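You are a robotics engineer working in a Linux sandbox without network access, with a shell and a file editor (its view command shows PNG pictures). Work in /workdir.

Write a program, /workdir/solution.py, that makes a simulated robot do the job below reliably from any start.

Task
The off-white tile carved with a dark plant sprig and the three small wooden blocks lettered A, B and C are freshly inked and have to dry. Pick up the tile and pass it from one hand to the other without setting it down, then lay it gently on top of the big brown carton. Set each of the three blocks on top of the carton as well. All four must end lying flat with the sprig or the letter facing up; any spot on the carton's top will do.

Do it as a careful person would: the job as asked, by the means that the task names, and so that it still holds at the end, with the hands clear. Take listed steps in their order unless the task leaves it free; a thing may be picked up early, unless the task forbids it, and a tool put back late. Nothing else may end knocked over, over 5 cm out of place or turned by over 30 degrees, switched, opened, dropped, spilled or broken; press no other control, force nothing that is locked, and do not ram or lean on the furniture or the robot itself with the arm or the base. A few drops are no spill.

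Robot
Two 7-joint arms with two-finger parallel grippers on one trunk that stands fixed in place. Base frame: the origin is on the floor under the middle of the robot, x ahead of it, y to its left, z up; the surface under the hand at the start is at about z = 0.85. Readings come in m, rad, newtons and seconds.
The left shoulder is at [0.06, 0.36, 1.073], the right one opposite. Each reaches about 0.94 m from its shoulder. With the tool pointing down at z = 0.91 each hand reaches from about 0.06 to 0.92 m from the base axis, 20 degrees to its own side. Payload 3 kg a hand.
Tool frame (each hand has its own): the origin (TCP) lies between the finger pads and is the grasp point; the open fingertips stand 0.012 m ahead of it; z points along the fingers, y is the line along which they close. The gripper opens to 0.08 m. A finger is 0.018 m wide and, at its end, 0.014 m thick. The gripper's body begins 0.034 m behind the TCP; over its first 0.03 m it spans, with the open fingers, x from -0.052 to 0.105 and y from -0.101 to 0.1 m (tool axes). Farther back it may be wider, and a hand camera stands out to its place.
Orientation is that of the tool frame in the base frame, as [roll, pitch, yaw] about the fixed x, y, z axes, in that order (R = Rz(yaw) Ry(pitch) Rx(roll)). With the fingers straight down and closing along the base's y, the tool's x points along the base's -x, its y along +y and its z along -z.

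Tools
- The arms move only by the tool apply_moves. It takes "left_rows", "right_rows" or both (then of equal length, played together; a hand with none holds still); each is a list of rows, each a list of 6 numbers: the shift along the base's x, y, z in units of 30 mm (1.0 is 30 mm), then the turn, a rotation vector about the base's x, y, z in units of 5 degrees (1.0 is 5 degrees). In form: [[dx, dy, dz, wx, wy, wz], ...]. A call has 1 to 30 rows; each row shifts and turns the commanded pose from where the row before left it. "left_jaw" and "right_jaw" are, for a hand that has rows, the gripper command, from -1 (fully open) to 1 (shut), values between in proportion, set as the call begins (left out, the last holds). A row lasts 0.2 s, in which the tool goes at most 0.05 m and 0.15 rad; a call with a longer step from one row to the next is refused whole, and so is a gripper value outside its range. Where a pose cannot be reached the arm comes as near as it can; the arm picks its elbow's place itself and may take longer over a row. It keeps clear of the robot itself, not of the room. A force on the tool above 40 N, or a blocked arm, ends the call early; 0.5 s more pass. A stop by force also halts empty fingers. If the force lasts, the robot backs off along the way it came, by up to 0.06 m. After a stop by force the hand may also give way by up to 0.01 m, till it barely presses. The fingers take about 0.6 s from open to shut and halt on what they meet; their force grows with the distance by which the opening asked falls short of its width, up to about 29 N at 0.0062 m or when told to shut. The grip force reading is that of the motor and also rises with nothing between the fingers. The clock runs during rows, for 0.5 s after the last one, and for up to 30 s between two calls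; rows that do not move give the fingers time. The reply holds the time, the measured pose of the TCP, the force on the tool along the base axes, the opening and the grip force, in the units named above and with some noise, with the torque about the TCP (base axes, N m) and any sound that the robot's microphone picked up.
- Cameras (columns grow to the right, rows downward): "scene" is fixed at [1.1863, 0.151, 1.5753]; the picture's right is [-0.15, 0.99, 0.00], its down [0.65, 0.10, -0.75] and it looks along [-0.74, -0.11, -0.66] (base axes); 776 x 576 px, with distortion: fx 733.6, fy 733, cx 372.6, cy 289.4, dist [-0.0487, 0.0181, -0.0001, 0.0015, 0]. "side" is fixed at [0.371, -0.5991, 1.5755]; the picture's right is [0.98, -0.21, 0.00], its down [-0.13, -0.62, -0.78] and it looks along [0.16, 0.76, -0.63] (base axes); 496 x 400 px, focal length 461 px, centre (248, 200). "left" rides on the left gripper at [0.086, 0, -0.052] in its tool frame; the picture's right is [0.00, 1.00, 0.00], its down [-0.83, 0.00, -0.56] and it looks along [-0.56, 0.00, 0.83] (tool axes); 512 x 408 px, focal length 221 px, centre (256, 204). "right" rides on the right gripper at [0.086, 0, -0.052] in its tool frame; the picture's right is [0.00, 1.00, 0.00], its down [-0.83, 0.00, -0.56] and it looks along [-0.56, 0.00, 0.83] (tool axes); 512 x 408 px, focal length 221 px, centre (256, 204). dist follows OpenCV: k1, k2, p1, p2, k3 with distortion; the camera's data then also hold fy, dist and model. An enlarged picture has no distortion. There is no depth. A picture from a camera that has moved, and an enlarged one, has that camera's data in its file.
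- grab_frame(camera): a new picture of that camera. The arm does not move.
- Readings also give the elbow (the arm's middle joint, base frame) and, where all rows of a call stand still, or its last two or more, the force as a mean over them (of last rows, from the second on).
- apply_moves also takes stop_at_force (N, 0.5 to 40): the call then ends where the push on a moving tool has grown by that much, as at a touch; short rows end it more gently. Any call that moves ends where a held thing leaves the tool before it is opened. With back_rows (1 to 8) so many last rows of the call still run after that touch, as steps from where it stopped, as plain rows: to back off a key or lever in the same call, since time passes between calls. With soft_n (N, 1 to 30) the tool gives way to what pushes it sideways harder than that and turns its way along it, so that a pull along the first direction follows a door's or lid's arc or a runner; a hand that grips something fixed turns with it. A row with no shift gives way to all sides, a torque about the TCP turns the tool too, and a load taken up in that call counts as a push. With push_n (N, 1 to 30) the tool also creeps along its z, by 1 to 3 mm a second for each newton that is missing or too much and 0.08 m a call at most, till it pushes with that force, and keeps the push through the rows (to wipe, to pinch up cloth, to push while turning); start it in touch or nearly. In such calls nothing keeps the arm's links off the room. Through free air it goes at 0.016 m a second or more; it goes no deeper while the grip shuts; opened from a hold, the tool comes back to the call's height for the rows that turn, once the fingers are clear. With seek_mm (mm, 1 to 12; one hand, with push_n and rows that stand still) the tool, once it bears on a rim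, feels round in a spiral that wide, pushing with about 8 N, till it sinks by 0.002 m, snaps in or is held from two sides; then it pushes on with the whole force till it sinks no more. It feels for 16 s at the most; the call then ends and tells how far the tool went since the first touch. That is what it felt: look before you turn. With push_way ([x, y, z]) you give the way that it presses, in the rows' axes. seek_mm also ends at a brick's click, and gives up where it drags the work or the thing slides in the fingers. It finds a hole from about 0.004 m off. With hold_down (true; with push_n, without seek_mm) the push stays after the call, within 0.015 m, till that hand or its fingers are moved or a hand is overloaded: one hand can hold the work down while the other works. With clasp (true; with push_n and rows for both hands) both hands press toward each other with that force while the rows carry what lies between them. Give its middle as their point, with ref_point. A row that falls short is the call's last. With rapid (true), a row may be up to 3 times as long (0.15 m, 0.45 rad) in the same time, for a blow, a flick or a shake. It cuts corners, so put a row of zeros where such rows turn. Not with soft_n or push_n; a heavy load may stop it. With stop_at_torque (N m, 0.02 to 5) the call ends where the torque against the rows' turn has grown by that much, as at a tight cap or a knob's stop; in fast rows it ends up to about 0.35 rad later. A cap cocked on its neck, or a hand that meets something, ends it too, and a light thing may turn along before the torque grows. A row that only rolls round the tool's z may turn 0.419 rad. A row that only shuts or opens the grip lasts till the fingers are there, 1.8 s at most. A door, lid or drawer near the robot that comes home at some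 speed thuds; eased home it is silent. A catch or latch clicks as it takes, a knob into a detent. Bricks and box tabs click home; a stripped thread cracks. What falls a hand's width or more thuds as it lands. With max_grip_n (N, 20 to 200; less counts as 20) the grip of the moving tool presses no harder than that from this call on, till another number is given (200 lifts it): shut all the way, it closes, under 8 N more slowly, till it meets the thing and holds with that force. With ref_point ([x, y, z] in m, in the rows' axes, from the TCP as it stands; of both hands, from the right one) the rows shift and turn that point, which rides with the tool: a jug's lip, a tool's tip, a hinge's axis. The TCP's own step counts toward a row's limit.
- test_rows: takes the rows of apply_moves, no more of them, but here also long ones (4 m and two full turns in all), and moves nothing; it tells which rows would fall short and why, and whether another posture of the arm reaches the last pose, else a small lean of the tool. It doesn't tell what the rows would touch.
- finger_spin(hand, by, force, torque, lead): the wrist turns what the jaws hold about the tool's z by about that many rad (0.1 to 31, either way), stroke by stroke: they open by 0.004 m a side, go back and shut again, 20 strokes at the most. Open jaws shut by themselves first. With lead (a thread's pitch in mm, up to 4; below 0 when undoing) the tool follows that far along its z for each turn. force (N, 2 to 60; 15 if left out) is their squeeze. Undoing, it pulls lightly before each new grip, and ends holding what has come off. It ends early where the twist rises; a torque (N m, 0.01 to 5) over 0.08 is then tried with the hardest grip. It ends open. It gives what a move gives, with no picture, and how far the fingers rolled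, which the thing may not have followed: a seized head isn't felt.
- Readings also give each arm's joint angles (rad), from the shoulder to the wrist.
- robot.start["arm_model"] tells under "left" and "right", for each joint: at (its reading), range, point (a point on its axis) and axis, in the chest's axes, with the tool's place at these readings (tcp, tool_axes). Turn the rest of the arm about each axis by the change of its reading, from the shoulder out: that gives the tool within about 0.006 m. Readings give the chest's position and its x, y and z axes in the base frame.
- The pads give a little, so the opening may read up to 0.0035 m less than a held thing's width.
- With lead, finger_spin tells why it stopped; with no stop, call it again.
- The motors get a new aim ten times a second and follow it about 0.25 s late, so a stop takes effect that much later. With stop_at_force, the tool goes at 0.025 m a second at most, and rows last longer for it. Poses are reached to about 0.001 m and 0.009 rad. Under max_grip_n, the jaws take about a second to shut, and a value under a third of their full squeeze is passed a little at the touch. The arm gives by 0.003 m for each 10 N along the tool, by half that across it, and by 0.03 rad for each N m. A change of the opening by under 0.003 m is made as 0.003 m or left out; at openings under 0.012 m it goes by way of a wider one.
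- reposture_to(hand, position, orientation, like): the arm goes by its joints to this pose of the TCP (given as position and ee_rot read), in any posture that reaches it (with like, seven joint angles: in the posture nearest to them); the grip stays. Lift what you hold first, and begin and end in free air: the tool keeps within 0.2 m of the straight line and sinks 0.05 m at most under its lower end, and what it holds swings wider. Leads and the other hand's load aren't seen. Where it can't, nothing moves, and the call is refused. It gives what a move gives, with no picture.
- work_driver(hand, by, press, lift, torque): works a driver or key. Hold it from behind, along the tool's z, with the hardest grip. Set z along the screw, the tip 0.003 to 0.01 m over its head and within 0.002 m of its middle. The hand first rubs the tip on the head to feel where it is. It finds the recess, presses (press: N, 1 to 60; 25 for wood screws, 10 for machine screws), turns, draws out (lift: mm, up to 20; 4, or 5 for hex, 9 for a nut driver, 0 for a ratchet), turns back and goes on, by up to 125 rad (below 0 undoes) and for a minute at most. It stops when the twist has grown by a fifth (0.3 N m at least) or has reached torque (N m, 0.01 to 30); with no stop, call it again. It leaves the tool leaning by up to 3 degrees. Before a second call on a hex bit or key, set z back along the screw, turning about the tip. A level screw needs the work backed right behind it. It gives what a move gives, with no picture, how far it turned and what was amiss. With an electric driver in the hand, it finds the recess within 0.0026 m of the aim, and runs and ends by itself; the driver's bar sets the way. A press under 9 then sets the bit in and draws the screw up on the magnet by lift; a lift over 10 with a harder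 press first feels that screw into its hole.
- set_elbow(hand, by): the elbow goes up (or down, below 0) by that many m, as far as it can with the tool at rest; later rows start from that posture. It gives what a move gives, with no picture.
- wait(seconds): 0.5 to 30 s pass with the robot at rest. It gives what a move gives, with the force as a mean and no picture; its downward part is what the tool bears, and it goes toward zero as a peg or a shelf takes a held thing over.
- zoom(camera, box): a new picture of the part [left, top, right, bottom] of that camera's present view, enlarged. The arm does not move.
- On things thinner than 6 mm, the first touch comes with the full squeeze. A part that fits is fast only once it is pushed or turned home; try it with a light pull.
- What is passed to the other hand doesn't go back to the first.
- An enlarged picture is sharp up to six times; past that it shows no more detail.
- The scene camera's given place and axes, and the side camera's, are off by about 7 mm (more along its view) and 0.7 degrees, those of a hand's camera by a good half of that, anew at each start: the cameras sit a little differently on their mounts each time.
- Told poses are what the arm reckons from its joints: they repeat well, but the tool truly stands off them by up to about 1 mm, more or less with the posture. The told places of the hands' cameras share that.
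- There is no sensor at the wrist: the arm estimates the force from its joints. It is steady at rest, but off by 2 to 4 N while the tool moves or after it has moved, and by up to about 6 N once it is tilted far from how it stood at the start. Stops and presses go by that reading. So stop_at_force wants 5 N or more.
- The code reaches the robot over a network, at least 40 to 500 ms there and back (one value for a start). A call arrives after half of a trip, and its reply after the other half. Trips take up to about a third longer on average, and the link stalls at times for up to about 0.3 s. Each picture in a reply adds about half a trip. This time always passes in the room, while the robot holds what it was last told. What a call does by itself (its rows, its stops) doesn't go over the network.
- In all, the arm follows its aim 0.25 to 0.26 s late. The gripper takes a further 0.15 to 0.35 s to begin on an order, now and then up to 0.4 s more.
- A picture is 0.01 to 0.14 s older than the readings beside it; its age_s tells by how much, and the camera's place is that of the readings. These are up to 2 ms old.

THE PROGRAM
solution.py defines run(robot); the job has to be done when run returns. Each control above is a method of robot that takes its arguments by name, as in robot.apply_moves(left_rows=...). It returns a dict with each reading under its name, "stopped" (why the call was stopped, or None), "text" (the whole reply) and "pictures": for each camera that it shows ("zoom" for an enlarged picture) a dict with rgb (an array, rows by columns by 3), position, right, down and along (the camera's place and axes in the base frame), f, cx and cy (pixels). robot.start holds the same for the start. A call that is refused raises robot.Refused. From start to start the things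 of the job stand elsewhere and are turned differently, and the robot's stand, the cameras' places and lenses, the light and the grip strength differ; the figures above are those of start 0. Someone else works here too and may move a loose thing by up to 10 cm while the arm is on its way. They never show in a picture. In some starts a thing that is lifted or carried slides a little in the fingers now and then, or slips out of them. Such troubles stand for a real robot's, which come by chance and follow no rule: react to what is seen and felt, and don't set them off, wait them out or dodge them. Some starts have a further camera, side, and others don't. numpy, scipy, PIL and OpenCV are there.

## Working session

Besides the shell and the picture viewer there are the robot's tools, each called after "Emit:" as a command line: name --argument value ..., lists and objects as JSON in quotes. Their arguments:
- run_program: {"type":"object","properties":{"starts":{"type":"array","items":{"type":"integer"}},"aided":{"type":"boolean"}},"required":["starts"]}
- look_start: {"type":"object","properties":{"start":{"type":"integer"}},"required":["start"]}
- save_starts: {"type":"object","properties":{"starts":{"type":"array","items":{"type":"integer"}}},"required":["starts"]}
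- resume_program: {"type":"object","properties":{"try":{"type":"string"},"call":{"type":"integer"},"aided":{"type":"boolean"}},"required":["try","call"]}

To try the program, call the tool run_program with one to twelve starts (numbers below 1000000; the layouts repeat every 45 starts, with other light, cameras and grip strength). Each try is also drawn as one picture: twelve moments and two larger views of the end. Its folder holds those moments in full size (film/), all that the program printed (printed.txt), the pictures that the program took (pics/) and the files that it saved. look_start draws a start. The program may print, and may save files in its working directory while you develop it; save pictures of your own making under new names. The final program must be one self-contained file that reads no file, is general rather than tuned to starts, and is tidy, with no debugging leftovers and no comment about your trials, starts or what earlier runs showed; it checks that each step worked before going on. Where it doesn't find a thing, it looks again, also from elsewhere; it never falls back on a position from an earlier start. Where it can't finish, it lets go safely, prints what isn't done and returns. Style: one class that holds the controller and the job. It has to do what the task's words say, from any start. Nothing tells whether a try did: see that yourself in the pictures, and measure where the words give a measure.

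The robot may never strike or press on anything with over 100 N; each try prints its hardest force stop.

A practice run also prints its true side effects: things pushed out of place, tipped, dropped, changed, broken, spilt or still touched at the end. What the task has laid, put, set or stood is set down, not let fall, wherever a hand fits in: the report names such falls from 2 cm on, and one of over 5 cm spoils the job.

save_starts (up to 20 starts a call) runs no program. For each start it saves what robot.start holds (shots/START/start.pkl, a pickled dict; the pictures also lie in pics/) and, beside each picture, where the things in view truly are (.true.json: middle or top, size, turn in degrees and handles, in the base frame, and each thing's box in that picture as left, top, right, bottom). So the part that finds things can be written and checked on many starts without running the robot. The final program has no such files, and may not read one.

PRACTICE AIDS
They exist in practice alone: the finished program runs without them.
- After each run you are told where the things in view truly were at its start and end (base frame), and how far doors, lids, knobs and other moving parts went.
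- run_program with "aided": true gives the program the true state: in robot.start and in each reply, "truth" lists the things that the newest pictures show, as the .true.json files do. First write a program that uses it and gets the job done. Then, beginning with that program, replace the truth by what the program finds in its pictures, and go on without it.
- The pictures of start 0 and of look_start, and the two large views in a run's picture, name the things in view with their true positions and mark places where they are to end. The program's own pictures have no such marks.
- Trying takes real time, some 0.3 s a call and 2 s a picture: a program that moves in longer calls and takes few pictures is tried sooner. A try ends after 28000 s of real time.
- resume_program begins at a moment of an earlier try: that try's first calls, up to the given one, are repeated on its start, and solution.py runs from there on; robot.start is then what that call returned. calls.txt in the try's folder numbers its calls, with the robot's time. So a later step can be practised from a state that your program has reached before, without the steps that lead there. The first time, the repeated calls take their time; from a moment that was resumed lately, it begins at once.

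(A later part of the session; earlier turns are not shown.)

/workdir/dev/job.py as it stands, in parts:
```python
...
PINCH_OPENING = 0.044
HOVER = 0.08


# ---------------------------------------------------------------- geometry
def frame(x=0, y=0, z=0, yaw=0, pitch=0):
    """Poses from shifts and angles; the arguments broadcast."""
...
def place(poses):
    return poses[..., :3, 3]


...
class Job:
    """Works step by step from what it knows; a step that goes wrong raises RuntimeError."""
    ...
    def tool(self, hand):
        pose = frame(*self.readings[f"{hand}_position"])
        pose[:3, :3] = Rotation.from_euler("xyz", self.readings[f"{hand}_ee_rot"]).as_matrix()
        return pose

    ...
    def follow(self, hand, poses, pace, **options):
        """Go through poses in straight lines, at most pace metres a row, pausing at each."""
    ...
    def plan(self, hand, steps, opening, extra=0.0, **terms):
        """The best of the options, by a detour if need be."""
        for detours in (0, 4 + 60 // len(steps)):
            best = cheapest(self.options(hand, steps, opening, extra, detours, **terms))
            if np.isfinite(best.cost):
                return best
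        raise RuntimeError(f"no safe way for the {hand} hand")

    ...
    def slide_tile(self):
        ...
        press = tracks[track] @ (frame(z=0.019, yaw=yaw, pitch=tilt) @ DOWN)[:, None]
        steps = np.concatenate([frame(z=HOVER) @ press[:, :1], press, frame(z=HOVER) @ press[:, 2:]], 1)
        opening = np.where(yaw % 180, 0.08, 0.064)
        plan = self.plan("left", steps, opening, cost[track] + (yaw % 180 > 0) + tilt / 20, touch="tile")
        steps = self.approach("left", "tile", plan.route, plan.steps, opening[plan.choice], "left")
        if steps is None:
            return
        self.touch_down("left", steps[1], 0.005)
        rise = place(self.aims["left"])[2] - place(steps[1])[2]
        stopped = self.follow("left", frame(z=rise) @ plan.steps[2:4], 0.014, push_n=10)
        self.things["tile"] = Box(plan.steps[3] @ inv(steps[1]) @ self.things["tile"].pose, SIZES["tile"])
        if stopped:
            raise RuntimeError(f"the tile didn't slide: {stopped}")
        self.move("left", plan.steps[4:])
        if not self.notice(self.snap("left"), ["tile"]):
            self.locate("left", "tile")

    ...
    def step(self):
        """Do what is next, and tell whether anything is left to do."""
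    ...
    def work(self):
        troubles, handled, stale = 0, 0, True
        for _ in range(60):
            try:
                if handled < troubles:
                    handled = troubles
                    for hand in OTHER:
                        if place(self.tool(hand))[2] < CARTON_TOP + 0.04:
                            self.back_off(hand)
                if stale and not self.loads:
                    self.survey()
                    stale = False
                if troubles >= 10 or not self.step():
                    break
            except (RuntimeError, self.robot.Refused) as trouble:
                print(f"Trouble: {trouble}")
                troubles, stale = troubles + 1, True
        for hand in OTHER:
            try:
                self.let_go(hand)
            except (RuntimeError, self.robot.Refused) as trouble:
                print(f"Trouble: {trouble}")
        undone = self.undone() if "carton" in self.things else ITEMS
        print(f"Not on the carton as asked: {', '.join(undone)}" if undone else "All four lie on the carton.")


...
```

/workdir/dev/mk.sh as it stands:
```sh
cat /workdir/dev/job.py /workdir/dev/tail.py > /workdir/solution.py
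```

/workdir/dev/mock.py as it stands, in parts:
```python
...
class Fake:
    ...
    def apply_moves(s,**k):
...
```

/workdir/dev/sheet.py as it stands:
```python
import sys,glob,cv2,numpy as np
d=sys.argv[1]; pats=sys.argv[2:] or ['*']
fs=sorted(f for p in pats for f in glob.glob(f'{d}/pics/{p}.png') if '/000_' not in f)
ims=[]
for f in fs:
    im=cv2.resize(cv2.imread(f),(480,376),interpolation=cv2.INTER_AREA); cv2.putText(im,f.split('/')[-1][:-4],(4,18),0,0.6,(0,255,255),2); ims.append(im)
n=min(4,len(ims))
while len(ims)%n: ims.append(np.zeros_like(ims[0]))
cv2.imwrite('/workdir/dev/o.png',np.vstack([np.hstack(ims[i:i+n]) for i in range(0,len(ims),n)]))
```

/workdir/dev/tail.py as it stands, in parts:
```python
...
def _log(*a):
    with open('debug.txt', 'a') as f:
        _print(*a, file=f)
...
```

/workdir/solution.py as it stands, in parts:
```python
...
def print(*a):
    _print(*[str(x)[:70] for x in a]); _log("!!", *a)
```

View /workdir/runs/009_start97/film.png

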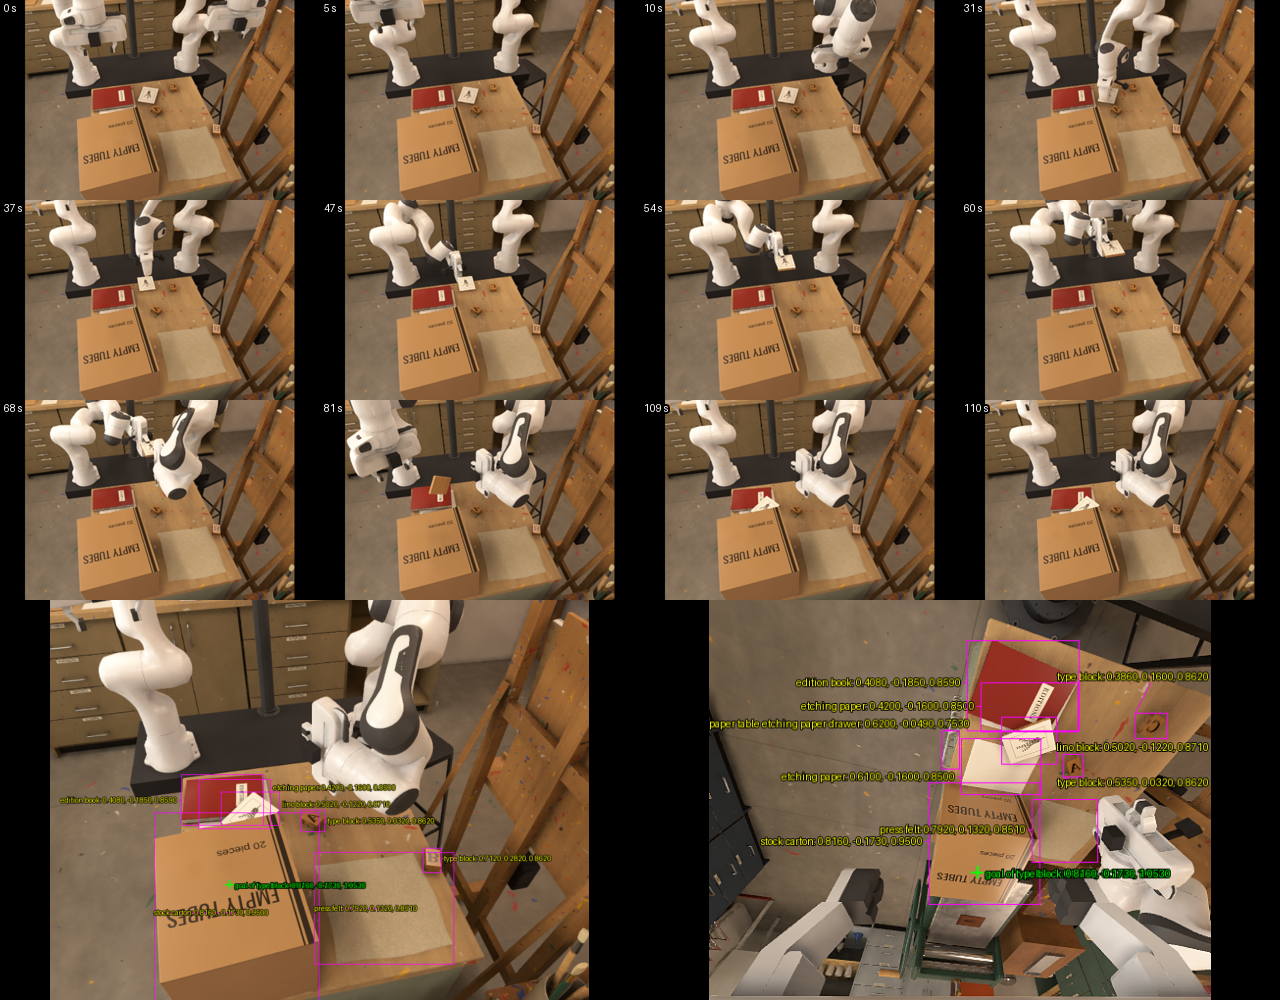

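```bash
cd /workdir/runs; grep -A1 "stop_at_force" 009_start91/debug.txt | grep -v "^--" | cut -c1-135; grep "notice tile" 009_start91/debug.txt | cut -c1-60; for s in 93 95 97 107 112; do grep push_n 009_start$s/debug.txt | cut -c1-130; done
```

```text
    left {'stop_at_force': 6} open=None -> w=0.0639 at [0.3577 0.2393 0.8766] F=[-0.1 -0.3  2.5] stop=stopped in row 7 (left hand): the
    left {'push_n': 10} open=None -> w=0.0639 at [0.3363 0.1123 0.8766] F=[-2.9 -1.9  0.7] stop=stopped in row 13 (left hand): the forc
    left {'stop_at_force': 6} open=None -> w=0.0639 at [0.3435 0.1261 0.8745] F=[-3.  -0.3 -0.9] stop=stopped in row 8 (left hand): the
    left {'push_n': 10} open=None -> w=0.0639 at [0.3432 0.122  0.874 ] F=[-2.7 -0.1  3.4] stop=stopped in row 3 (left hand): the force
    left {'stop_at_force': 6} open=None -> w=0.0639 at [0.3438 0.1272 0.8744] F=[-2.6 -0.9  1.3] stop=stopped in row 8 (left hand): the
    left {'push_n': 10} open=None -> w=0.0639 at [0.3438 0.1249 0.8743] F=[-0.5 -0.6  2.3] stop=stopped in row 3 (left hand): the force
    left {'stop_at_force': 6} open=None -> w=0.0639 at [0.3426 0.1254 0.8743] F=[-1.9  0.7  2.2] stop=stopped in row 8 (left hand): the
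    left {'push_n': 10} open=None -> w=0.0639 at [0.3331 0.0824 0.8739] F=[-2.3 -2.5  1.1] stop=stopped in row 11 (left hand): the forc
    left {'stop_at_force': 6} open=None -> w=0.0639 at [0.3332 0.089  0.8739] F=[-1.9 -1.4  0.3] stop=stopped in row 9 (left hand): the
    left {'push_n': 10} open=None -> w=0.0639 at [0.3307 0.0725 0.8744] F=[-2.4  0.4  1. ] stop=stopped in row 8 (left hand): the force
    left {'stop_at_force': 6} open=None -> w=0.0639 at [0.3315 0.0834 0.8742] F=[-1.9 -1.6  0.9] stop=stopped in row 8 (left hand): the
    left {'push_n': 10} open=None -> w=0.0639 at [0.3303 0.0806 0.8742] F=[-0.1 -1.2  3. ] stop=stopped in row 3 (left hand): the force
    left {'stop_at_force': 6} open=None -> w=0.0639 at [0.3291 0.0821 0.8744] F=[-1.8 -0.6 -0.2] stop=stopped in row 8 (left hand): the
    left {'push_n': 10} open=None -> w=0.0639 at [0.3303 0.0672 0.8744] F=[-2.3 -0.3  0.6] stop=stopped in row 8 (left hand): the force
    left {'stop_at_force': 6} open=None -> w=0.0639 at [0.3283 0.0771 0.8746] F=[-0.1  0.  -0.2] stop=stopped in row 8 (left hand): the
    left {'push_n': 10} open=None -> w=0.0639 at [0.3288 0.0742 0.8744] F=[-0.3 -0.6  1.5] stop=stopped in row 3 (left hand): the force
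    left {'stop_at_force': 6} open=None -> w=0.0639 at [0.3285 0.0758 0.8742] F=[-2.3  0.   0.3] stop=stopped in row 8 (left hand): the
    left {'push_n': 10} open=None -> w=0.0639 at [0.3286 0.0683 0.8741] F=[-2.5 -1.9  4.4] stop=stopped in row 6 (left hand): the force
    left {'stop_at_force': 6} open=None -> w=0.0639 at [0.3271 0.0723 0.8741] F=[-2.4 -1.   2.1] stop=stopped in row 7 (left hand): the
    left {'push_n': 10} open=None -> w=0.0639 at [0.3291 0.0591 0.8742] F=[-1.5 -1.5  2. ] stop=stopped in row 12 (left hand): the forc
    notice tile (0.3575,0.2384,0.8560,-171.3) d=3 L=0.87; A 
    notice tile (0.3424,0.1270,0.8560,-159.6) d=4 L=0.93; A 
    notice tile (0.3428,0.1266,0.8560,-159.4) d=4 L=0.93; A 
    notice tile (0.3422,0.1259,0.8560,-159.2) d=4 L=0.93; A 
    notice tile (0.3318,0.0892,0.8560,-138.3) d=5 L=0.94; A 
    notice tile (0.3300,0.0834,0.8560,-135.5) d=5 L=0.94; A 
    notice tile (0.3297,0.0831,0.8560,-135.4) d=5 L=0.94; A 
    notice tile (0.3286,0.0766,0.8560,-131.9) d=5 L=0.94; A 
    notice tile (0.3285,0.0760,0.8560,-131.6) d=5 L=0.94; A 
    notice tile (0.3282,0.0737,0.8560,-129.7) d=5 L=0.94; A 
    left {'push_n': 10} open=None -> w=0.0641 at [0.3136 0.0091 0.8744] F=[ 2.   4.2 10.6] stop=
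    left {'push_n': 10} open=None -> w=0.0638 at [0.3122 0.0357 0.8736] F=[ 6.6  1.1 10.4] stop=
    left {'push_n': 10} open=None -> w=0.0634 at [0.3164 0.0149 0.8743] F=[ 2.3  2.5 12.6] stop=
    left {'push_n': 10} open=None -> w=0.0635 at [0.5313 0.158  0.8739] F=[ 2.4  2.8 10.9] stop=
    left {'push_n': 10} open=None -> w=0.0639 at [0.3142 0.061  0.8741] F=[ 3.2  0.8 10.6] stop=
```

View /workdir/runs/009_start91/film.png

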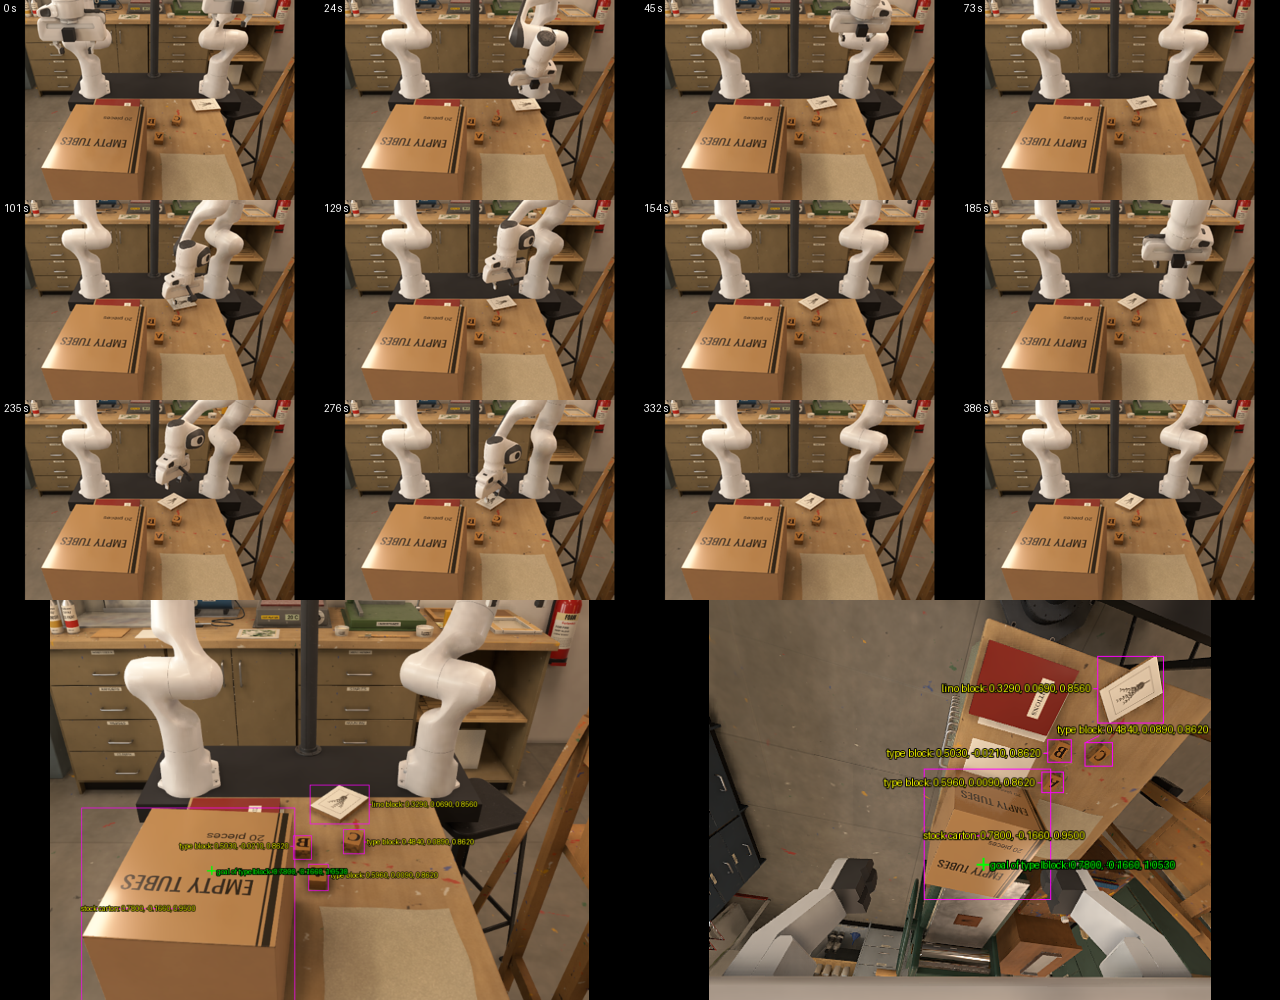

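```bash
cd /workdir; sed -n 10,18p runs/009_start91/calls.txt | cut -c1-100; cat > dev/x1.py <<'EOF'


def run(robot):
    r = robot.start
    f = lambda r: print(np.round(r["left_position"], 4), np.round(r["left_ft_force"], 1), np.round(r["left_wrist_torque"], 2), round(r["left_grip_width"], 4), (r["stopped"] or "")[:60])
    f(r); print(np.round(r["left_ee_rot"], 2), r["left_joint angles"])
    r = robot.apply_moves(left_rows=[[0, 0, -0.005 / 0.03, 0, 0, 0], [0] * 6]); f(r)
    for i in range(9):
        r = robot.apply_moves(left_rows=[[-0.05, -0.3, 0, 0, 0, 0.3]] * 2); f(r)
EOF
cat dev/job.py dev/x1.py > solution.py
```

```text
10 13.0 s apply_moves
11 13.1 s grab_frame
12 24.4 s apply_moves
13 24.4 s grab_frame
14 27.2 s apply_moves
15 29.1 s apply_moves
16 32.2 s apply_moves
17 33.8 s apply_moves
18 37.2 s apply_moves
```

Emit:
resume_program --try "009_start91" --call 15

```text
start 91: the program ran to its end; ended at 39 s after 10 calls; force stops 0; side effects: lino block is still touched; picture: runs/010_start91/film.png
truly, at the start (base frame, m): lino block middle [0.358, 0.237, 0.856], turned -173.0 degrees; stock carton middle [0.78, -0.166, 0.95], turned -94.0 degrees; type block middle [0.596, 0.009, 0.862], turned -96.0 degrees; type block middle [0.503, -0.021, 0.862], turned 86.0 degrees; type block middle [0.484, 0.089, 0.862], turned 72.0 degrees; etching paper middle [0.61, -0.16, 0.85], its own corners [[0.535, -0.255, 0.85], [0.685, -0.255, 0.85], [0.685, -0.065, 0.85], [0.535, -0.065, 0.85]], 100% lying open; edition book middle [0.4, -0.18, 0.859], turned 0.0 degrees; etching paper middle [0.42, -0.16, 0.85], its own corners [[0.345, -0.255, 0.85], [0.495, -0.255, 0.85], [0.495, -0.065, 0.85], [0.345, -0.065, 0.85]], 100%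 lying open
truly, at the end (base frame, m): lino block middle [0.332, 0.089, 0.856], turned -151.0 degrees; stock carton middle [0.78, -0.166, 0.95], turned -94.0 degrees; type block middle [0.596, 0.009, 0.862], turned -96.0 degrees; type block middle [0.503, -0.021, 0.862], turned 86.0 degrees; type block middle [0.484, 0.089, 0.862], turned 72.0 degrees; etching paper middle [0.42, -0.16, 0.85], its own corners [[0.345, -0.255, 0.85], [0.495, -0.255, 0.85], [0.495, -0.065, 0.85], [0.345, -0.065, 0.85]], 100% lying open; edition book middle [0.4, -0.18, 0.859], turned 0.0 degrees; paper table etching paper drawer middle [0.62, -0.049, 0.753], slid to 0.0 (shut 0.0, open 0.381); etching paper middle [0.61, -0.16, 0.85], its own corners [[0.535, -0.255, 0.85], [0.685, -0.255, 0.85], [0.685, -0.065, 0.85], [0.535, -0.065, 0.85]], 100% lying open; paper table blotters drawer middle [0.62, -0.049, 0.663], slid to 0.0 (shut 0.0, open 0.381); paper table white mounts drawer middle [0.62, -0.049, 0.573], slid to 0.0 (shut 0.0, open 0.381)
truly, parts that move: paper table etching paper drawer slides from 0 (shut) to 381 (open) mm: 0 at the start, 0 to 0 on the way, 0 at the end; paper table blotters drawer slides from 0 (shut) to 381 (open) mm: 0 at the start, 0 to 0 on the way, 0 at the end; paper table white mounts drawer slides from 0 (shut) to 381 (open) mm: 0 at the start, 0 to 0 on the way, 0 at the end
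[0.3576 0.2394 0.8765] [-0.1 -0.3  2.5] [-0.14  0.03 -0.15] 0.0639 stopped in row 7 (left hand): the force on the tool changed 
[ 3.14 -0.35 -2.99] [0.143, -0.12, 0.187, 2.756, 0.239, 0.833, 0.283]
[0.3577 0.2393 0.8763] [-6.5  0.4 17. ] [-0.1  -0.06 -0.16] 0.0636 
[0.3575 0.2223 0.8762] [-2.4  5.8 15. ] [-0.09 -0.06  0.02] 0.0636 
[0.3545 0.2039 0.8765] [-0.4  4.3 13.2] [-0.13  0.17  0.05] 0.0636 
[0.3515 0.1862 0.8763] [-2.1  6.5 15.8] [-0.13 -0.28  0.02] 0.0636 
[0.3481 0.1678 0.8765] [ 0.3  5.6 12.2] [-0.18  0.09 -0.12] 0.0636 
[0.345  0.1501 0.8764] [-2.2  5.2 15.3] [-0.16 -0.1   0.03] 0.0636 
[0.3422 0.1319 0.8766] [-1.5  6.  13.2] [-0.19 -0.12 -0.07] 0.0636 
[0.339  0.114  0.8764] [ 1.1  4.8 14.2] [-0.08  0.12 -0.25] 0.0636 
[0.3357 0.0959 0.8765] [-1.4  4.8 14.7] [ 0.06 -0.03 -0.05] 0.0639 
[0.3333 0.0781 0.8763] [-0.8  4.9 15.4] [-0.03 -0.09 -0.04] 0.0639
```

```bash
cd /workdir/dev; python - <<'EOF'
s=open('job.py').read()
def rep(a,b):
    global s
    assert s.count(a)>=1,a
    s=s.replace(a,b)
rep('''        rise = place(self.aims["left"])[2] - place(steps[1])[2]
        stopped = self.follow("left", frame(z=rise) @ plan.steps[2:4], 0.014, push_n=10)
''','''        rise = place(self.tool("left"))[2] - place(steps[1])[2] - 0.0035
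        stopped = self.follow("left", frame(z=rise) @ [steps[1], *plan.steps[2:4]], 0.012)
''')
rep("if troubles >= 10 or not self.step():","if not self.step():")
rep('''                troubles, stale = troubles + 1, True
''','''                troubles, stale = troubles + 1, True
                if troubles == PATIENCE:
                    break
''')
rep("HOVER = 0.08\n","HOVER = 0.08\nPATIENCE = 4\n")
open('job.py','w').write(s)
t=open('tail.py').read()
t+='''
import pickle as _pickle
_snap = Job.snap
_truth = {}
class _Spy:
    def __init__(self, robot): self._r = robot; self.start = robot.start; self.Refused = robot.Refused; self.n = 0
    def __getattr__(self, k):
        f = getattr(self._r, k)
        def g(**a):
            r = f(**a); self.n += 1
            if k == "grab_frame":
                for t in r.get("truth") or []:
                    if t["name"] in ("lino block", "type block") and (t.get("tilt") or 0) > 3:
                        _log("    TRUE tilted", t["name"], t["centre"], t["yaw"], t.get("tilt"))
            if k == "apply_moves" and "left the" in (r["stopped"] or ""):
                h = "left" if "left_rows" in a else "right"
                _log("    SLIP", self.n, h, np.round(r[h + "_position"], 3), np.round(r[h + "_ee_rot"], 2), r["stopped"][:20], "of", len(a[h + "_rows"]), np.round(a[h + "_rows"][min(int(r["stopped"].split()[3]), len(a[h + "_rows"])) - 1], 2))
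            return r
        return g
_step = Job.step
def _step2(self):
    _pickle.dump({k: v for k, v in self.__dict__.items() if k not in ("robot", "readings")} | {"things": {k: tuple(v) for k, v in self.things.items()}, "trunk": [tuple(b) for b in self.trunk], "keep_out": tuple(self.keep_out), "sheets": [tuple(b) for b in self.sheets]}, open(f"state_{self.robot.n}.pkl", "wb"))
    _log(f"  (call {self.robot.n})")
    return _step(self)
Job.step = _step2
def run(robot):
    Job(_Spy(robot)).work()
'''
open('tail.py','w').write(t)
EOF
sh mk.sh
```

```text
(no output)
```

Emit:
run_program --starts '[97,91,94,96,98,99,100,101]' --aided true

```text
start 97: the program ran to its end; ended at 326 s after 145 calls; force stops 0; side effects: none; picture: runs/011_start97/film.png
truly, at the start (base frame, m): lino block middle [0.415, 0.013, 0.856], turned -114.0 degrees; stock carton middle [0.816, -0.173, 0.95], turned -85.0 degrees; type block middle [0.535, 0.032, 0.862], turned 134.0 degrees; type block middle [0.712, 0.282, 0.862], turned -110.0 degrees; type block middle [0.386, 0.16, 0.862], turned 83.0 degrees; etching paper middle [0.61, -0.16, 0.85], its own corners [[0.535, -0.255, 0.85], [0.685, -0.255, 0.85], [0.685, -0.065, 0.85], [0.535, -0.065, 0.85]], 100% lying open
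truly, at the end (base frame, m): lino block middle [0.776, -0.133, 1.056], turned 6.0 degrees; stock carton middle [0.815, -0.173, 0.95], turned -85.0 degrees; type block middle [0.724, -0.258, 1.062], turned 120.0 degrees; type block middle [0.87, -0.126, 1.062], turned -90.0 degrees; type block middle [0.851, -0.247, 1.062], turned -60.0 degrees
truly, parts that move: paper table etching paper drawer slides from 0 (shut) to 381 (open) mm: 0 at the start, 0 to 0 on the way, 0 at the end; paper table blotters drawer slides from 0 (shut) to 381 (open) mm: 0 at the start, 0 to 0 on the way, 0 at the end; paper table white mounts drawer slides from 0 (shut) to 381 (open) mm: 0 at the start, 0 to 0 on the way, 0 at the end; paper table cream mounts drawer slides from 0 (shut) to 381 (open) mm: 0 at the start, 0 to 0 on the way, 0 at the end; easel ledge slides from 0 (shut) to 400 (open) mm: -0 at the start, -0 to -0 on the way, -0 at the end; swatch fan cerulean leaf turns from 0 (shut) to 120 (open) degrees: 0 at the start, 0 to 0 on the way, 0 at the end
Trouble: C slipped out of the right hand
Trouble: B slipped out of the left hand
All four lie on the carton.

start 91: the program ran to its end; ended at 175 s after 85 calls; force stops 4, the hardest at 40 N; side effects: none; picture: runs/011_start91/film.png
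truly, at the start (base frame, m): lino block middle [0.358, 0.237, 0.856], turned -173.0 degrees; stock carton middle [0.78, -0.166, 0.95], turned -94.0 degrees; type block middle [0.596, 0.009, 0.862], turned -96.0 degrees; type block middle [0.503, -0.021, 0.862], turned 86.0 degrees; type block middle [0.484, 0.089, 0.862], turned 72.0 degrees; etching paper middle [0.61, -0.16, 0.85], its own corners [[0.535, -0.255, 0.85], [0.685, -0.255, 0.85], [0.685, -0.065, 0.85], [0.535, -0.065, 0.85]], 100% lying open; edition book middle [0.4, -0.18, 0.859], turned 0.0 degrees; etching paper middle [0.42, -0.16, 0.85], its own corners [[0.345, -0.255, 0.85], [0.495, -0.255, 0.85], [0.495, -0.065, 0.85], [0.345, -0.065, 0.85]], 100% lying open
truly, at the end (base frame, m): lino block middle [0.311, 0.028, 0.856], turned -114.0 degrees; stock carton middle [0.78, -0.166, 0.95], turned -94.0 degrees; type block middle [0.596, 0.009, 0.862], turned -96.0 degrees; type block middle [0.503, -0.021, 0.862], turned 86.0 degrees; type block middle [0.484, 0.089, 0.862], turned 72.0 degrees
truly, parts that move: paper table etching paper drawer slides from 0 (shut) to 381 (open) mm: 0 at the start, 0 to 0 on the way, 0 at the end; paper table blotters drawer slides from 0 (shut) to 381 (open) mm: 0 at the start, 0 to 0 on the way, 0 at the end; paper table white mounts drawer slides from 0 (shut) to 381 (open) mm: 0 at the start, 0 to 0 on the way, 0 at the end
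Trouble: the tile didn't slide: stopped in row 7 (left hand): the forc
Trouble: the tile didn't slide: stopped in row 9 (left hand): the forc
Trouble: the tile didn't slide: stopped in row 8 (left hand): the forc
Trouble: the tile didn't slide: stopped in row 8 (left hand): the forc
Not on the carton as asked: tile, A, B, C

start 94: the program ran to its end; ended at 254 s after 109 calls; force stops 0; side effects: none; picture: runs/011_start94/film.png
truly, at the start (base frame, m): lino block middle [0.377, 0.031, 0.856], turned -56.0 degrees; stock carton middle [0.844, -0.183, 0.95], turned -177.0 degrees; type block middle [0.623, 0.161, 0.862], turned 176.0 degrees; type block middle [0.561, 0.228, 0.862], turned 136.0 degrees; type block middle [0.529, 0.004, 0.862], turned 152.0 degrees; etching paper middle [0.61, -0.16, 0.85], its own corners [[0.535, -0.255, 0.85], [0.685, -0.255, 0.85], [0.685, -0.065, 0.85], [0.535, -0.065, 0.85]], 100% lying open
truly, at the end (base frame, m): lino block middle [0.794, -0.122, 1.056], turned 5.0 degrees; stock carton middle [0.844, -0.183, 0.95], turned -178.0 degrees; type block middle [0.865, -0.278, 1.062], turned 91.0 degrees; type block middle [0.886, -0.118, 1.062], turned 0.0 degrees; type block middle [0.801, -0.249, 1.062], turned 150.0 degrees
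truly, parts that move: paper table etching paper drawer slides from 0 (shut) to 381 (open) mm: 0 at the start, 0 to 0 on the way, 0 at the end; paper table blotters drawer slides from 0 (shut) to 381 (open) mm: 0 at the start, 0 to 0 on the way, 0 at the end; paper table white mounts drawer slides from 0 (shut) to 381 (open) mm: 0 at the start, 0 to 0 on the way, 0 at the end; easel ledge slides from 0 (shut) to 400 (open) mm: -0 at the start, -0 to -0 on the way, -0 at the end
Trouble: no safe way for the right hand
All four lie on the carton.

start 96: the program ran to its end; ended at 409 s after 158 calls; force stops 0; side effects: type b tipped; type c tipped; picture: runs/011_start96/film.png
truly, at the start (base frame, m): lino block middle [0.344, 0.032, 0.856], turned 20.0 degrees; stock carton middle [0.703, -0.141, 0.95], turned 1.0 degrees; type block middle [0.594, 0.242, 0.862], turned 20.0 degrees; type block middle [0.514, 0.112, 0.862], turned -19.0 degrees; type block middle [0.468, 0.194, 0.862], turned -103.0 degrees; etching paper middle [0.61, -0.16, 0.85], its own corners [[0.535, -0.255, 0.85], [0.685, -0.255, 0.85], [0.685, -0.065, 0.85], [0.535, -0.065, 0.85]], 100% lying open; painting middle [0.62, 0.68, 1.015], turned 180.0 degrees; edition book middle [0.4, -0.18, 0.859], turned 0.0 degrees; etching paper middle [0.42, -0.16, 0.85], its own corners [[0.345, -0.255, 0.85], [0.495, -0.255, 0.85], [0.495, -0.065, 0.85], [0.345, -0.065, 0.85]], 100% lying open
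truly, at the end (base frame, m): lino block middle [0.719, -0.081, 1.056], turned -180.0 degrees; stock carton middle [0.703, -0.141, 0.95], turned 1.0 degrees; type block middle [0.626, -0.047, 1.062], turned 0.0 degrees; type block middle [0.552, 0.021, 0.875], turned -20.0 degrees; type block middle [0.484, 0.183, 0.867], turned 20.0 degrees
truly, parts that move: paper table etching paper drawer slides from 0 (shut) to 381 (open) mm: 0 at the start, 0 to 0 on the way, 0 at the end; paper table blotters drawer slides from 0 (shut) to 381 (open) mm: 0 at the start, 0 to 0 on the way, 0 at the end; paper table white mounts drawer slides from 0 (shut) to 381 (open) mm: 0 at the start, 0 to 0 on the way, 0 at the end; easel ledge slides from 0 (shut) to 400 (open) mm: -0 at the start, -0 to -0 on the way, -0 at the end
Trouble: C slipped out of the left hand
Trouble: B slipped out of the left hand
Trouble: not every item is to be seen
Trouble: not every item is to be seen
Not on the carton as asked: B, C

start 98: the program ran to its end; ended at 325 s after 163 calls; force stops 0; side effects: none; picture: runs/011_start98/film.png
truly, at the start (base frame, m): lino block middle [0.349, 0.048, 0.856], turned -25.0 degrees; stock carton middle [0.831, -0.167, 0.95], turned 79.0 degrees; type block middle [0.57, 0.075, 0.862], turned 79.0 degrees; type block middle [0.467, 0.126, 0.862], turned -31.0 degrees; type block middle [0.358, 0.253, 0.862], turned 149.0 degrees; edition book middle [0.4, -0.18, 0.859], turned 0.0 degrees; etching paper middle [0.42, -0.16, 0.85], its own corners [[0.345, -0.255, 0.85], [0.495, -0.255, 0.85], [0.495, -0.065, 0.85], [0.345, -0.065, 0.85]], 100% lying open; etching paper middle [0.61, -0.16, 0.85], its own corners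 [[0.535, -0.255, 0.85], [0.685, -0.255, 0.85], [0.685, -0.065, 0.85], [0.535, -0.065, 0.85]], 100% lying open
truly, at the end (base frame, m): lino block middle [0.769, -0.113, 1.056], turned -10.0 degrees; stock carton middle [0.83, -0.169, 0.95], turned 79.0 degrees; type block middle [0.813, -0.243, 1.062], turned -29.0 degrees; type block middle [0.749, -0.228, 1.062], turned -30.0 degrees; type block middle [0.853, -0.193, 1.062], turned -60.0 degrees
truly, parts that move: paper table etching paper drawer slides from 0 (shut) to 381 (open) mm: 0 at the start, 0 to 0 on the way, 0 at the end; paper table blotters drawer slides from 0 (shut) to 381 (open) mm: 0 at the start, 0 to 0 on the way, 0 at the end; paper table white mounts drawer slides from 0 (shut) to 381 (open) mm: 0 at the start, 0 to 0 on the way, 0 at the end
B has moved
B has moved
Trouble: C slipped out of the right hand
Trouble: C slipped out of the right hand
Trouble: no safe way for the right hand
All four lie on the carton.

start 99: the program ran to its end; ended at 270 s after 120 calls; force stops 0; side effects: none; picture: runs/011_start99/film.png
truly, at the start (base frame, m): lino block middle [0.348, 0.046, 0.856], turned 132.0 degrees; stock carton middle [0.766, -0.151, 0.95], turned -175.0 degrees; type block middle [0.404, 0.198, 0.862], turned 113.0 degrees; type block middle [0.623, 0.103, 0.862], turned 21.0 degrees; type block middle [0.622, 0.281, 0.862], turned 175.0 degrees; painting middle [0.62, 0.68, 1.015], turned 180.0 degrees
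truly, at the end (base frame, m): lino block middle [0.812, -0.085, 1.056], turned -173.0 degrees; stock carton middle [0.765, -0.151, 0.95], turned -175.0 degrees; type block middle [0.72, -0.153, 1.062], turned -30.0 degrees; type block middle [0.786, -0.209, 1.062], turned -31.0 degrees; type block middle [0.68, -0.065, 1.062], turned 150.0 degrees
truly, parts that move: paper table etching paper drawer slides from 0 (shut) to 381 (open) mm: 0 at the start, 0 to 0 on the way, 0 at the end; paper table blotters drawer slides from 0 (shut) to 381 (open) mm: 0 at the start, 0 to 0 on the way, 0 at the end; paper table white mounts drawer slides from 0 (shut) to 381 (open) mm: 0 at the start, 0 to 0 on the way, 0 at the end; easel ledge slides from 0 (shut) to 400 (open) mm: -0 at the start, -0 to -0 on the way, -0 at the end
Trouble: the left hand didn't get hold of A
All four lie on the carton.

start 100: the program ran to its end; ended at 218 s after 101 calls; force stops 0; side effects: none; picture: runs/011_start100/film.png
truly, at the start (base frame, m): lino block middle [0.373, 0.067, 0.856], turned 85.0 degrees; stock carton middle [0.778, -0.164, 0.95], turned -71.0 degrees; type block middle [0.528, 0.111, 0.862], turned -8.0 degrees; type block middle [0.494, 0.018, 0.862], turned 86.0 degrees; type block middle [0.368, 0.218, 0.862], turned -162.0 degrees
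truly, at the end (base frame, m): lino block middle [0.826, -0.101, 1.056], turned -162.0 degrees; stock carton middle [0.778, -0.164, 0.95], turned -71.0 degrees; type block middle [0.73, -0.228, 1.062], turned -60.0 degrees; type block middle [0.701, -0.141, 1.062], turned 60.0 degrees; type block middle [0.83, -0.226, 1.062], turned 151.0 degrees
truly, parts that move: paper table etching paper drawer slides from 0 (shut) to 381 (open) mm: 0 at the start, 0 to 0 on the way, 0 at the end; paper table blotters drawer slides from 0 (shut) to 381 (open) mm: 0 at the start, 0 to 0 on the way, 0 at the end; paper table white mounts drawer slides from 0 (shut) to 381 (open) mm: 0 at the start, 0 to 0 on the way, 0 at the end
All four lie on the carton.

start 101: the program ran to its end; ended at 230 s after 96 calls; force stops 0; side effects: none; picture: runs/011_start101/film.png
truly, at the start (base frame, m): lino block middle [0.408, 0.091, 0.856], turned 124.0 degrees; stock carton middle [0.769, -0.163, 0.95], turned -72.0 degrees; type block middle [0.594, 0.112, 0.862], turned -59.0 degrees; type block middle [0.563, 0.039, 0.862], turned -154.0 degrees; type block middle [0.355, 0.268, 0.862], turned 20.0 degrees; etching paper middle [0.61, -0.16, 0.85], its own corners [[0.535, -0.255, 0.85], [0.685, -0.255, 0.85], [0.685, -0.065, 0.85], [0.535, -0.065, 0.85]], 100% lying open; etching paper middle [0.42, -0.16, 0.85], its own corners [[0.345, -0.255, 0.85], [0.495, -0.255, 0.85], [0.495, -0.065, 0.85], [0.345, -0.065, 0.85]], 100% lying open; edition book middle [0.4, -0.18, 0.859], turned 0.0 degrees
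truly, at the end (base frame, m): lino block middle [0.82, -0.098, 1.056], turned -161.0 degrees; stock carton middle [0.769, -0.163, 0.95], turned -72.0 degrees; type block middle [0.721, -0.222, 1.062], turned -90.0 degrees; type block middle [0.654, -0.118, 1.062], turned -150.0 degrees; type block middle [0.713, -0.097, 1.062], turned -150.0 degrees
truly, parts that move: paper table etching paper drawer slides from 0 (shut) to 381 (open) mm: 0 at the start, 0 to 0 on the way, 0 at the end; paper table blotters drawer slides from 0 (shut) to 381 (open) mm: 0 at the start, 0 to 0 on the way, 0 at the end; paper table white mounts drawer slides from 0 (shut) to 381 (open) mm: 0 at the start, 0 to 0 on the way, 0 at the end
All four lie on the carton.
```

```bash
cd /workdir/runs; grep -h "SLIP" 011_*/debug.txt | cut -c1-170; grep -h "TRUE" 011_start96/debug.txt | sort | uniq -c | head; grep -B3 "didn't slide" 011_start91/debug.txt | grep -v notice | cut -c1-170 | head -8; for s in 94 98 99; do echo == $s; grep -B5 "!! Trouble: \(no safe\|the left\)" 011_start$s/debug.txt | cut -c1-150; done; grep -A3 "slipped" 011_start9[78]/debug.txt | grep carton | sed 's/.*tile/tile/' | cut -c1-200
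```

```text
    SLIP 67 left [0.487 0.167 1.128] [ 3.13 -0.    2.93] stopped in row 11 (l of 22 [ 0.44 -0.67 -0.05 -0.01 -0.    0.22]
    SLIP 98 left [0.579 0.022 1.118] [ 3.14 -0.01  3.  ] stopped in row 14 (l of 18 [ 0.47 -0.66 -0.08 -0.   -0.    0.46]
    SLIP 79 right [0.4   0.144 1.129] [ 3.14  0.26 -1.72] stopped in row 10 (r of 30 [ 0.6  -0.57 -0.03 -0.   -0.   -0.18]
    SLIP 115 left [0.571 0.173 0.933] [3.14 0.01 2.49] stopped in row 8 (le of 19 [-0.63 -0.48 -0.06  0.    0.   -0.44]
    SLIP 99 right [0.358 0.253 0.945] [ 3.14 -0.52  2.57] stopped in row 4 (ri of 5 [0.   0.   0.67 0.   0.   0.  ]
    SLIP 134 right [ 0.483 -0.028  1.126] [ 3.14 -0.26 -2.02] stopped in row 17 (r of 30 [ 0.5  -0.22 -0.02  0.   -0.    0.94]
     30     TRUE tilted type block [0.484, 0.183, 0.867] 20.0 90
     20     TRUE tilted type block [0.552, 0.021, 0.875] -20.0 90
    left {'stop_at_force': 6} open=None -> w=0.0639 at [0.3097 0.0334 0.8742] F=[-1.7  0.2  0.5] stop=stopped in row 7 (left hand): the force on the tool changed by as mu
    left {} open=None -> w=0.0639 at [0.3097 0.0316 0.8741] F=[-4.  -0.2  2.8] stop=stopped in row 7 (left hand): the force on the tool passed its limit a
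!! Trouble: the tile didn't slide: stopped in row 7 (left hand): the force on the tool passed its limit at 40 N (the readings are from after the stop); the commanded pose
--
    left {'stop_at_force': 6} open=None -> w=0.0639 at [0.3088 0.0339 0.8741] F=[-1.6  0.   4.5] stop=stopped in row 6 (left hand): the force on the tool changed by as mu
    left {} open=None -> w=0.0639 at [0.3088 0.0284 0.8741] F=[-3.2 -2.3  0.4] stop=stopped in row 9 (left hand): the force on the tool passed its limit a
!! Trouble: the tile didn't slide: stopped in row 9 (left hand): the force on the tool passed its limit at 40 N (the readings are from after the stop); the commanded pose
--
== 94
  (call 90)
[213] inspect []
    carton (0.8440,-0.1845,0.9500,2.4)
    notice tile (0.7939,-0.1235,1.0560,5.1) d=0 L=0.93; A (0.8652,-0.2790,1.0615,90.3) d=1 L=0.98; B unseen; C (0.8009,-0.2494,1.0615,149.7) d=1 L=0.9
[219] locate ['right', 'B']
!! Trouble: no safe way for the right hand
== 98
    notice C (0.8551,-0.1928,1.0615,-60.4) d=1 L=0.97
  (call 161)
[323] inspect []
    carton (0.8329,-0.1674,0.9500,78.8)
    notice tile (0.7670,-0.1142,1.0560,-9.3) d=0 L=0.94; A (0.8154,-0.2417,1.0615,-29.9) d=4 L=0.97; B (0.7476,-0.2286,1.0615,-30.1) d=0 L=0.97; C (0.
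!! Trouble: no safe way for the right hand
== 99
[154] move_block ['left', 'A', np.float64(0.056)]
    notice A (0.4028,0.1981,0.8615,113.3) d=1 L=0.97; B unseen
    left {'stop_at_force': 10} open=None -> w=0.0554 at [0.4029 0.1983 0.8663] F=[-0.6  0.1 -0.4] stop=
    left {} open=0 -> w=0.0000 at [0.4029 0.1984 0.8664] F=[-0.6  0.2 -0.4] stop=
    left {} open=0.054000000000000006 -> w=0.0543 at [0.4029 0.1984 0.8664] F=[-0.6  0.1 -0.5] stop=
!! Trouble: the left hand didn't get hold of A
tile (0.7757,-0.1399,1.0560,6.4); A (0.7250,-0.2604,1.0615,119.1); B (0.7153,0.2813,0.8615,-110.5); C (0.3795,0.1777,0.8615,26.5)
tile (0.7744,-0.1394,1.0560,6.3); A (0.7238,-0.2603,1.0615,119.4); B (0.6038,0.1976,0.8615,-124.4); C (0.8497,-0.2500,1.0615,-63.6)
tile (0.7671,-0.1146,1.0560,-9.0); A (0.8115,-0.2434,1.0615,-29.6); B (0.7477,-0.2288,1.0615,-29.7); C (0.3521,0.2529,0.8615,151.5)
tile (0.7670,-0.1142,1.0560,-9.3); A (0.8113,-0.2433,1.0615,-30.2); B (0.7476,-0.2286,1.0615,-30.1); C (0.4816,-0.0209,0.8615,155.3)
```

```bash
cd /workdir; sed -n 3,16p runs/011_start91/debug.txt | cut -c1-150;  sed -n 14,26p runs/011_start91/calls.txt | cut -c1-100 | tr '\n' ';'
```

```text
  (call 11)
[12] pick_tile []
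[12] slide_tile []
    notice tile (0.3575,0.2386,0.8560,-171.2) d=3 L=0.87; A unseen; B unseen; C unseen
    left {'stop_at_force': 6} open=None -> w=0.0639 at [0.3572 0.238  0.8766] F=[-1.3  0.   1.4] stop=stopped in row 7 (left hand): the force on the t
    notice tile (0.3084,0.0394,0.8560,-120.6) d=32 L=0.93
  (call 20)
[40] pick_tile []
[40] slide_tile []
    notice tile (0.3071,0.0411,0.8560,-120.6) d=2 L=0.89; A (0.5942,0.0097,0.8615,-95.7) d=0 L=0.96; B (0.5020,-0.0196,0.8615,85.6) d=1 L=0.97; C unse
    left {'stop_at_force': 6} open=None -> w=0.0801 at [0.3077 0.0403 0.8743] F=[-1.7 -1.4 -0.8] stop=stopped in row 7 (left hand): the force on the t
    notice tile (0.3090,0.0331,0.8560,-115.8) d=27 L=0.90
  (call 28)
[57] pick_tile []
14 26.5 s apply_moves;15 28.4 s apply_moves;16 35.0 s apply_moves;17 37.6 s apply_moves;18 38.8 s apply_moves;19 39.7 s apply_moves;20 39.8 s grab_frame;21 45.6 s apply_moves;22 45.7 s grab_frame;23 48.2 s apply_moves;24 50.2 s apply_moves;25 54.6 s apply_moves;26 56.0 s apply_moves;
```

```bash
cd /workdir; cat > dev/x1.py <<'EOF'


def run(robot):
    r = robot.start
    f = lambda r: print(np.round(r["left_position"], 4), round(r["left_ee_rot"][2], 2), np.round(r["left_ft_force"], 1), np.round(r["left_wrist_torque"], 2), round(r["left_grip_width"], 4), (r["stopped"] or "")[:60])
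    f(r); print(np.round(r["left_ee_rot"], 2), r["left_joint angles"])
    r = robot.apply_moves(left_rows=[[0, 0, -0.0035 / 0.03, 0, 0, 0], [0] * 6]); f(r)
    robot.grab_frame(camera="left"); robot.zoom(camera="scene", box=[250, 100, 550, 325])
    for i in range(5):
        r = robot.apply_moves(left_rows=[[0, 0, 0, 0, 0, 0.5]] * 2); f(r)
    robot.grab_frame(camera="left"); robot.grab_frame(camera="right")
EOF
cat dev/job.py dev/x1.py > solution.py
```

```text
(no output)
```

Emit:
resume_program --try "011_start91" --call 24

```text
start 91: the program ran to its end; ended at 57 s after 10 calls; force stops 1, the hardest at 40 N; side effects: none; picture: runs/012_start91/film.png
truly, at the start (base frame, m): lino block middle [0.358, 0.237, 0.856], turned -173.0 degrees; stock carton middle [0.78, -0.166, 0.95], turned -94.0 degrees; type block middle [0.596, 0.009, 0.862], turned -96.0 degrees; type block middle [0.503, -0.021, 0.862], turned 86.0 degrees; type block middle [0.484, 0.089, 0.862], turned 72.0 degrees; etching paper middle [0.61, -0.16, 0.85], its own corners [[0.535, -0.255, 0.85], [0.685, -0.255, 0.85], [0.685, -0.065, 0.85], [0.535, -0.065, 0.85]], 100% lying open; edition book middle [0.4, -0.18, 0.859], turned 0.0 degrees; etching paper middle [0.42, -0.16, 0.85], its own corners [[0.345, -0.255, 0.85], [0.495, -0.255, 0.85], [0.495, -0.065, 0.85], [0.345, -0.065, 0.85]], 100% lying open
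truly, at the end (base frame, m): lino block middle [0.31, 0.039, 0.856], turned -121.0 degrees; stock carton middle [0.78, -0.166, 0.95], turned -94.0 degrees; type block middle [0.596, 0.009, 0.862], turned -96.0 degrees; type block middle [0.503, -0.021, 0.862], turned 86.0 degrees; type block middle [0.484, 0.089, 0.862], turned 72.0 degrees; etching paper middle [0.42, -0.16, 0.85], its own corners [[0.345, -0.255, 0.85], [0.495, -0.255, 0.85], [0.495, -0.065, 0.85], [0.345, -0.065, 0.85]], 100% lying open; edition book middle [0.4, -0.18, 0.859], turned 0.0 degrees; paper table etching paper drawer middle [0.62, -0.049, 0.753], slid to 0.0 (shut 0.0, open 0.381); etching paper middle [0.61, -0.16, 0.85], its own corners [[0.535, -0.255, 0.85], [0.685, -0.255, 0.85], [0.685, -0.065, 0.85], [0.535, -0.065, 0.85]], 100% lying open; paper table blotters drawer middle [0.62, -0.049, 0.663], slid to 0.0 (shut 0.0, open 0.381); paper table white mounts drawer middle [0.62, -0.049, 0.573], slid to 0.0 (shut 0.0, open 0.381)
truly, parts that move: paper table etching paper drawer slides from 0 (shut) to 381 (open) mm: 0 at the start, 0 to 0 on the way, 0 at the end; paper table blotters drawer slides from 0 (shut) to 381 (open) mm: 0 at the start, 0 to 0 on the way, 0 at the end; paper table white mounts drawer slides from 0 (shut) to 381 (open) mm: 0 at the start, 0 to 0 on the way, 0 at the end
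[0.3076 0.0405 0.8741] 2.61 [-1.7 -1.4 -0.8] [ 0.17  0.08 -0.06] 0.0801 stopped in row 7 (left hand): the force on the tool changed 
[ 3.14 -0.    2.61] [0.51, -0.024, 0.407, 2.712, 0.026, 0.457, 0.36]
[0.3077 0.0402 0.874 ] 2.61 [-2.9  0.1  7.7] [ 0.23  0.07 -0.01] 0.0801 
[0.3078 0.0409 0.874 ] 2.65 [-2.2 -1.6 -0.4] [ 0.17 -0.09 -0.13] 0.0801 stopped in row 2 (left hand): the force on the tool passed i
[0.3088 0.0405 0.8742] 2.74 [-1.7 -2.4  1.2] [ 0.14  0.01 -0.09] 0.0801 
[0.3088 0.0405 0.8741] 2.83 [-1.4 -1.1  1.1] [-0.01  0.14 -0.16] 0.0801 
[0.3088 0.0405 0.8741] 2.92 [-2.6 -0.6  2. ] [ 0.06 -0.05 -0.07] 0.0801 
[0.3089 0.0405 0.8742] 3.0 [-0.8 -0.1 -0.3] [ 0.01  0.   -0.2 ] 0.0801
```

```bash
cd /workdir; python dev/sheet.py runs/012_start91
```

```text
(no output)
```

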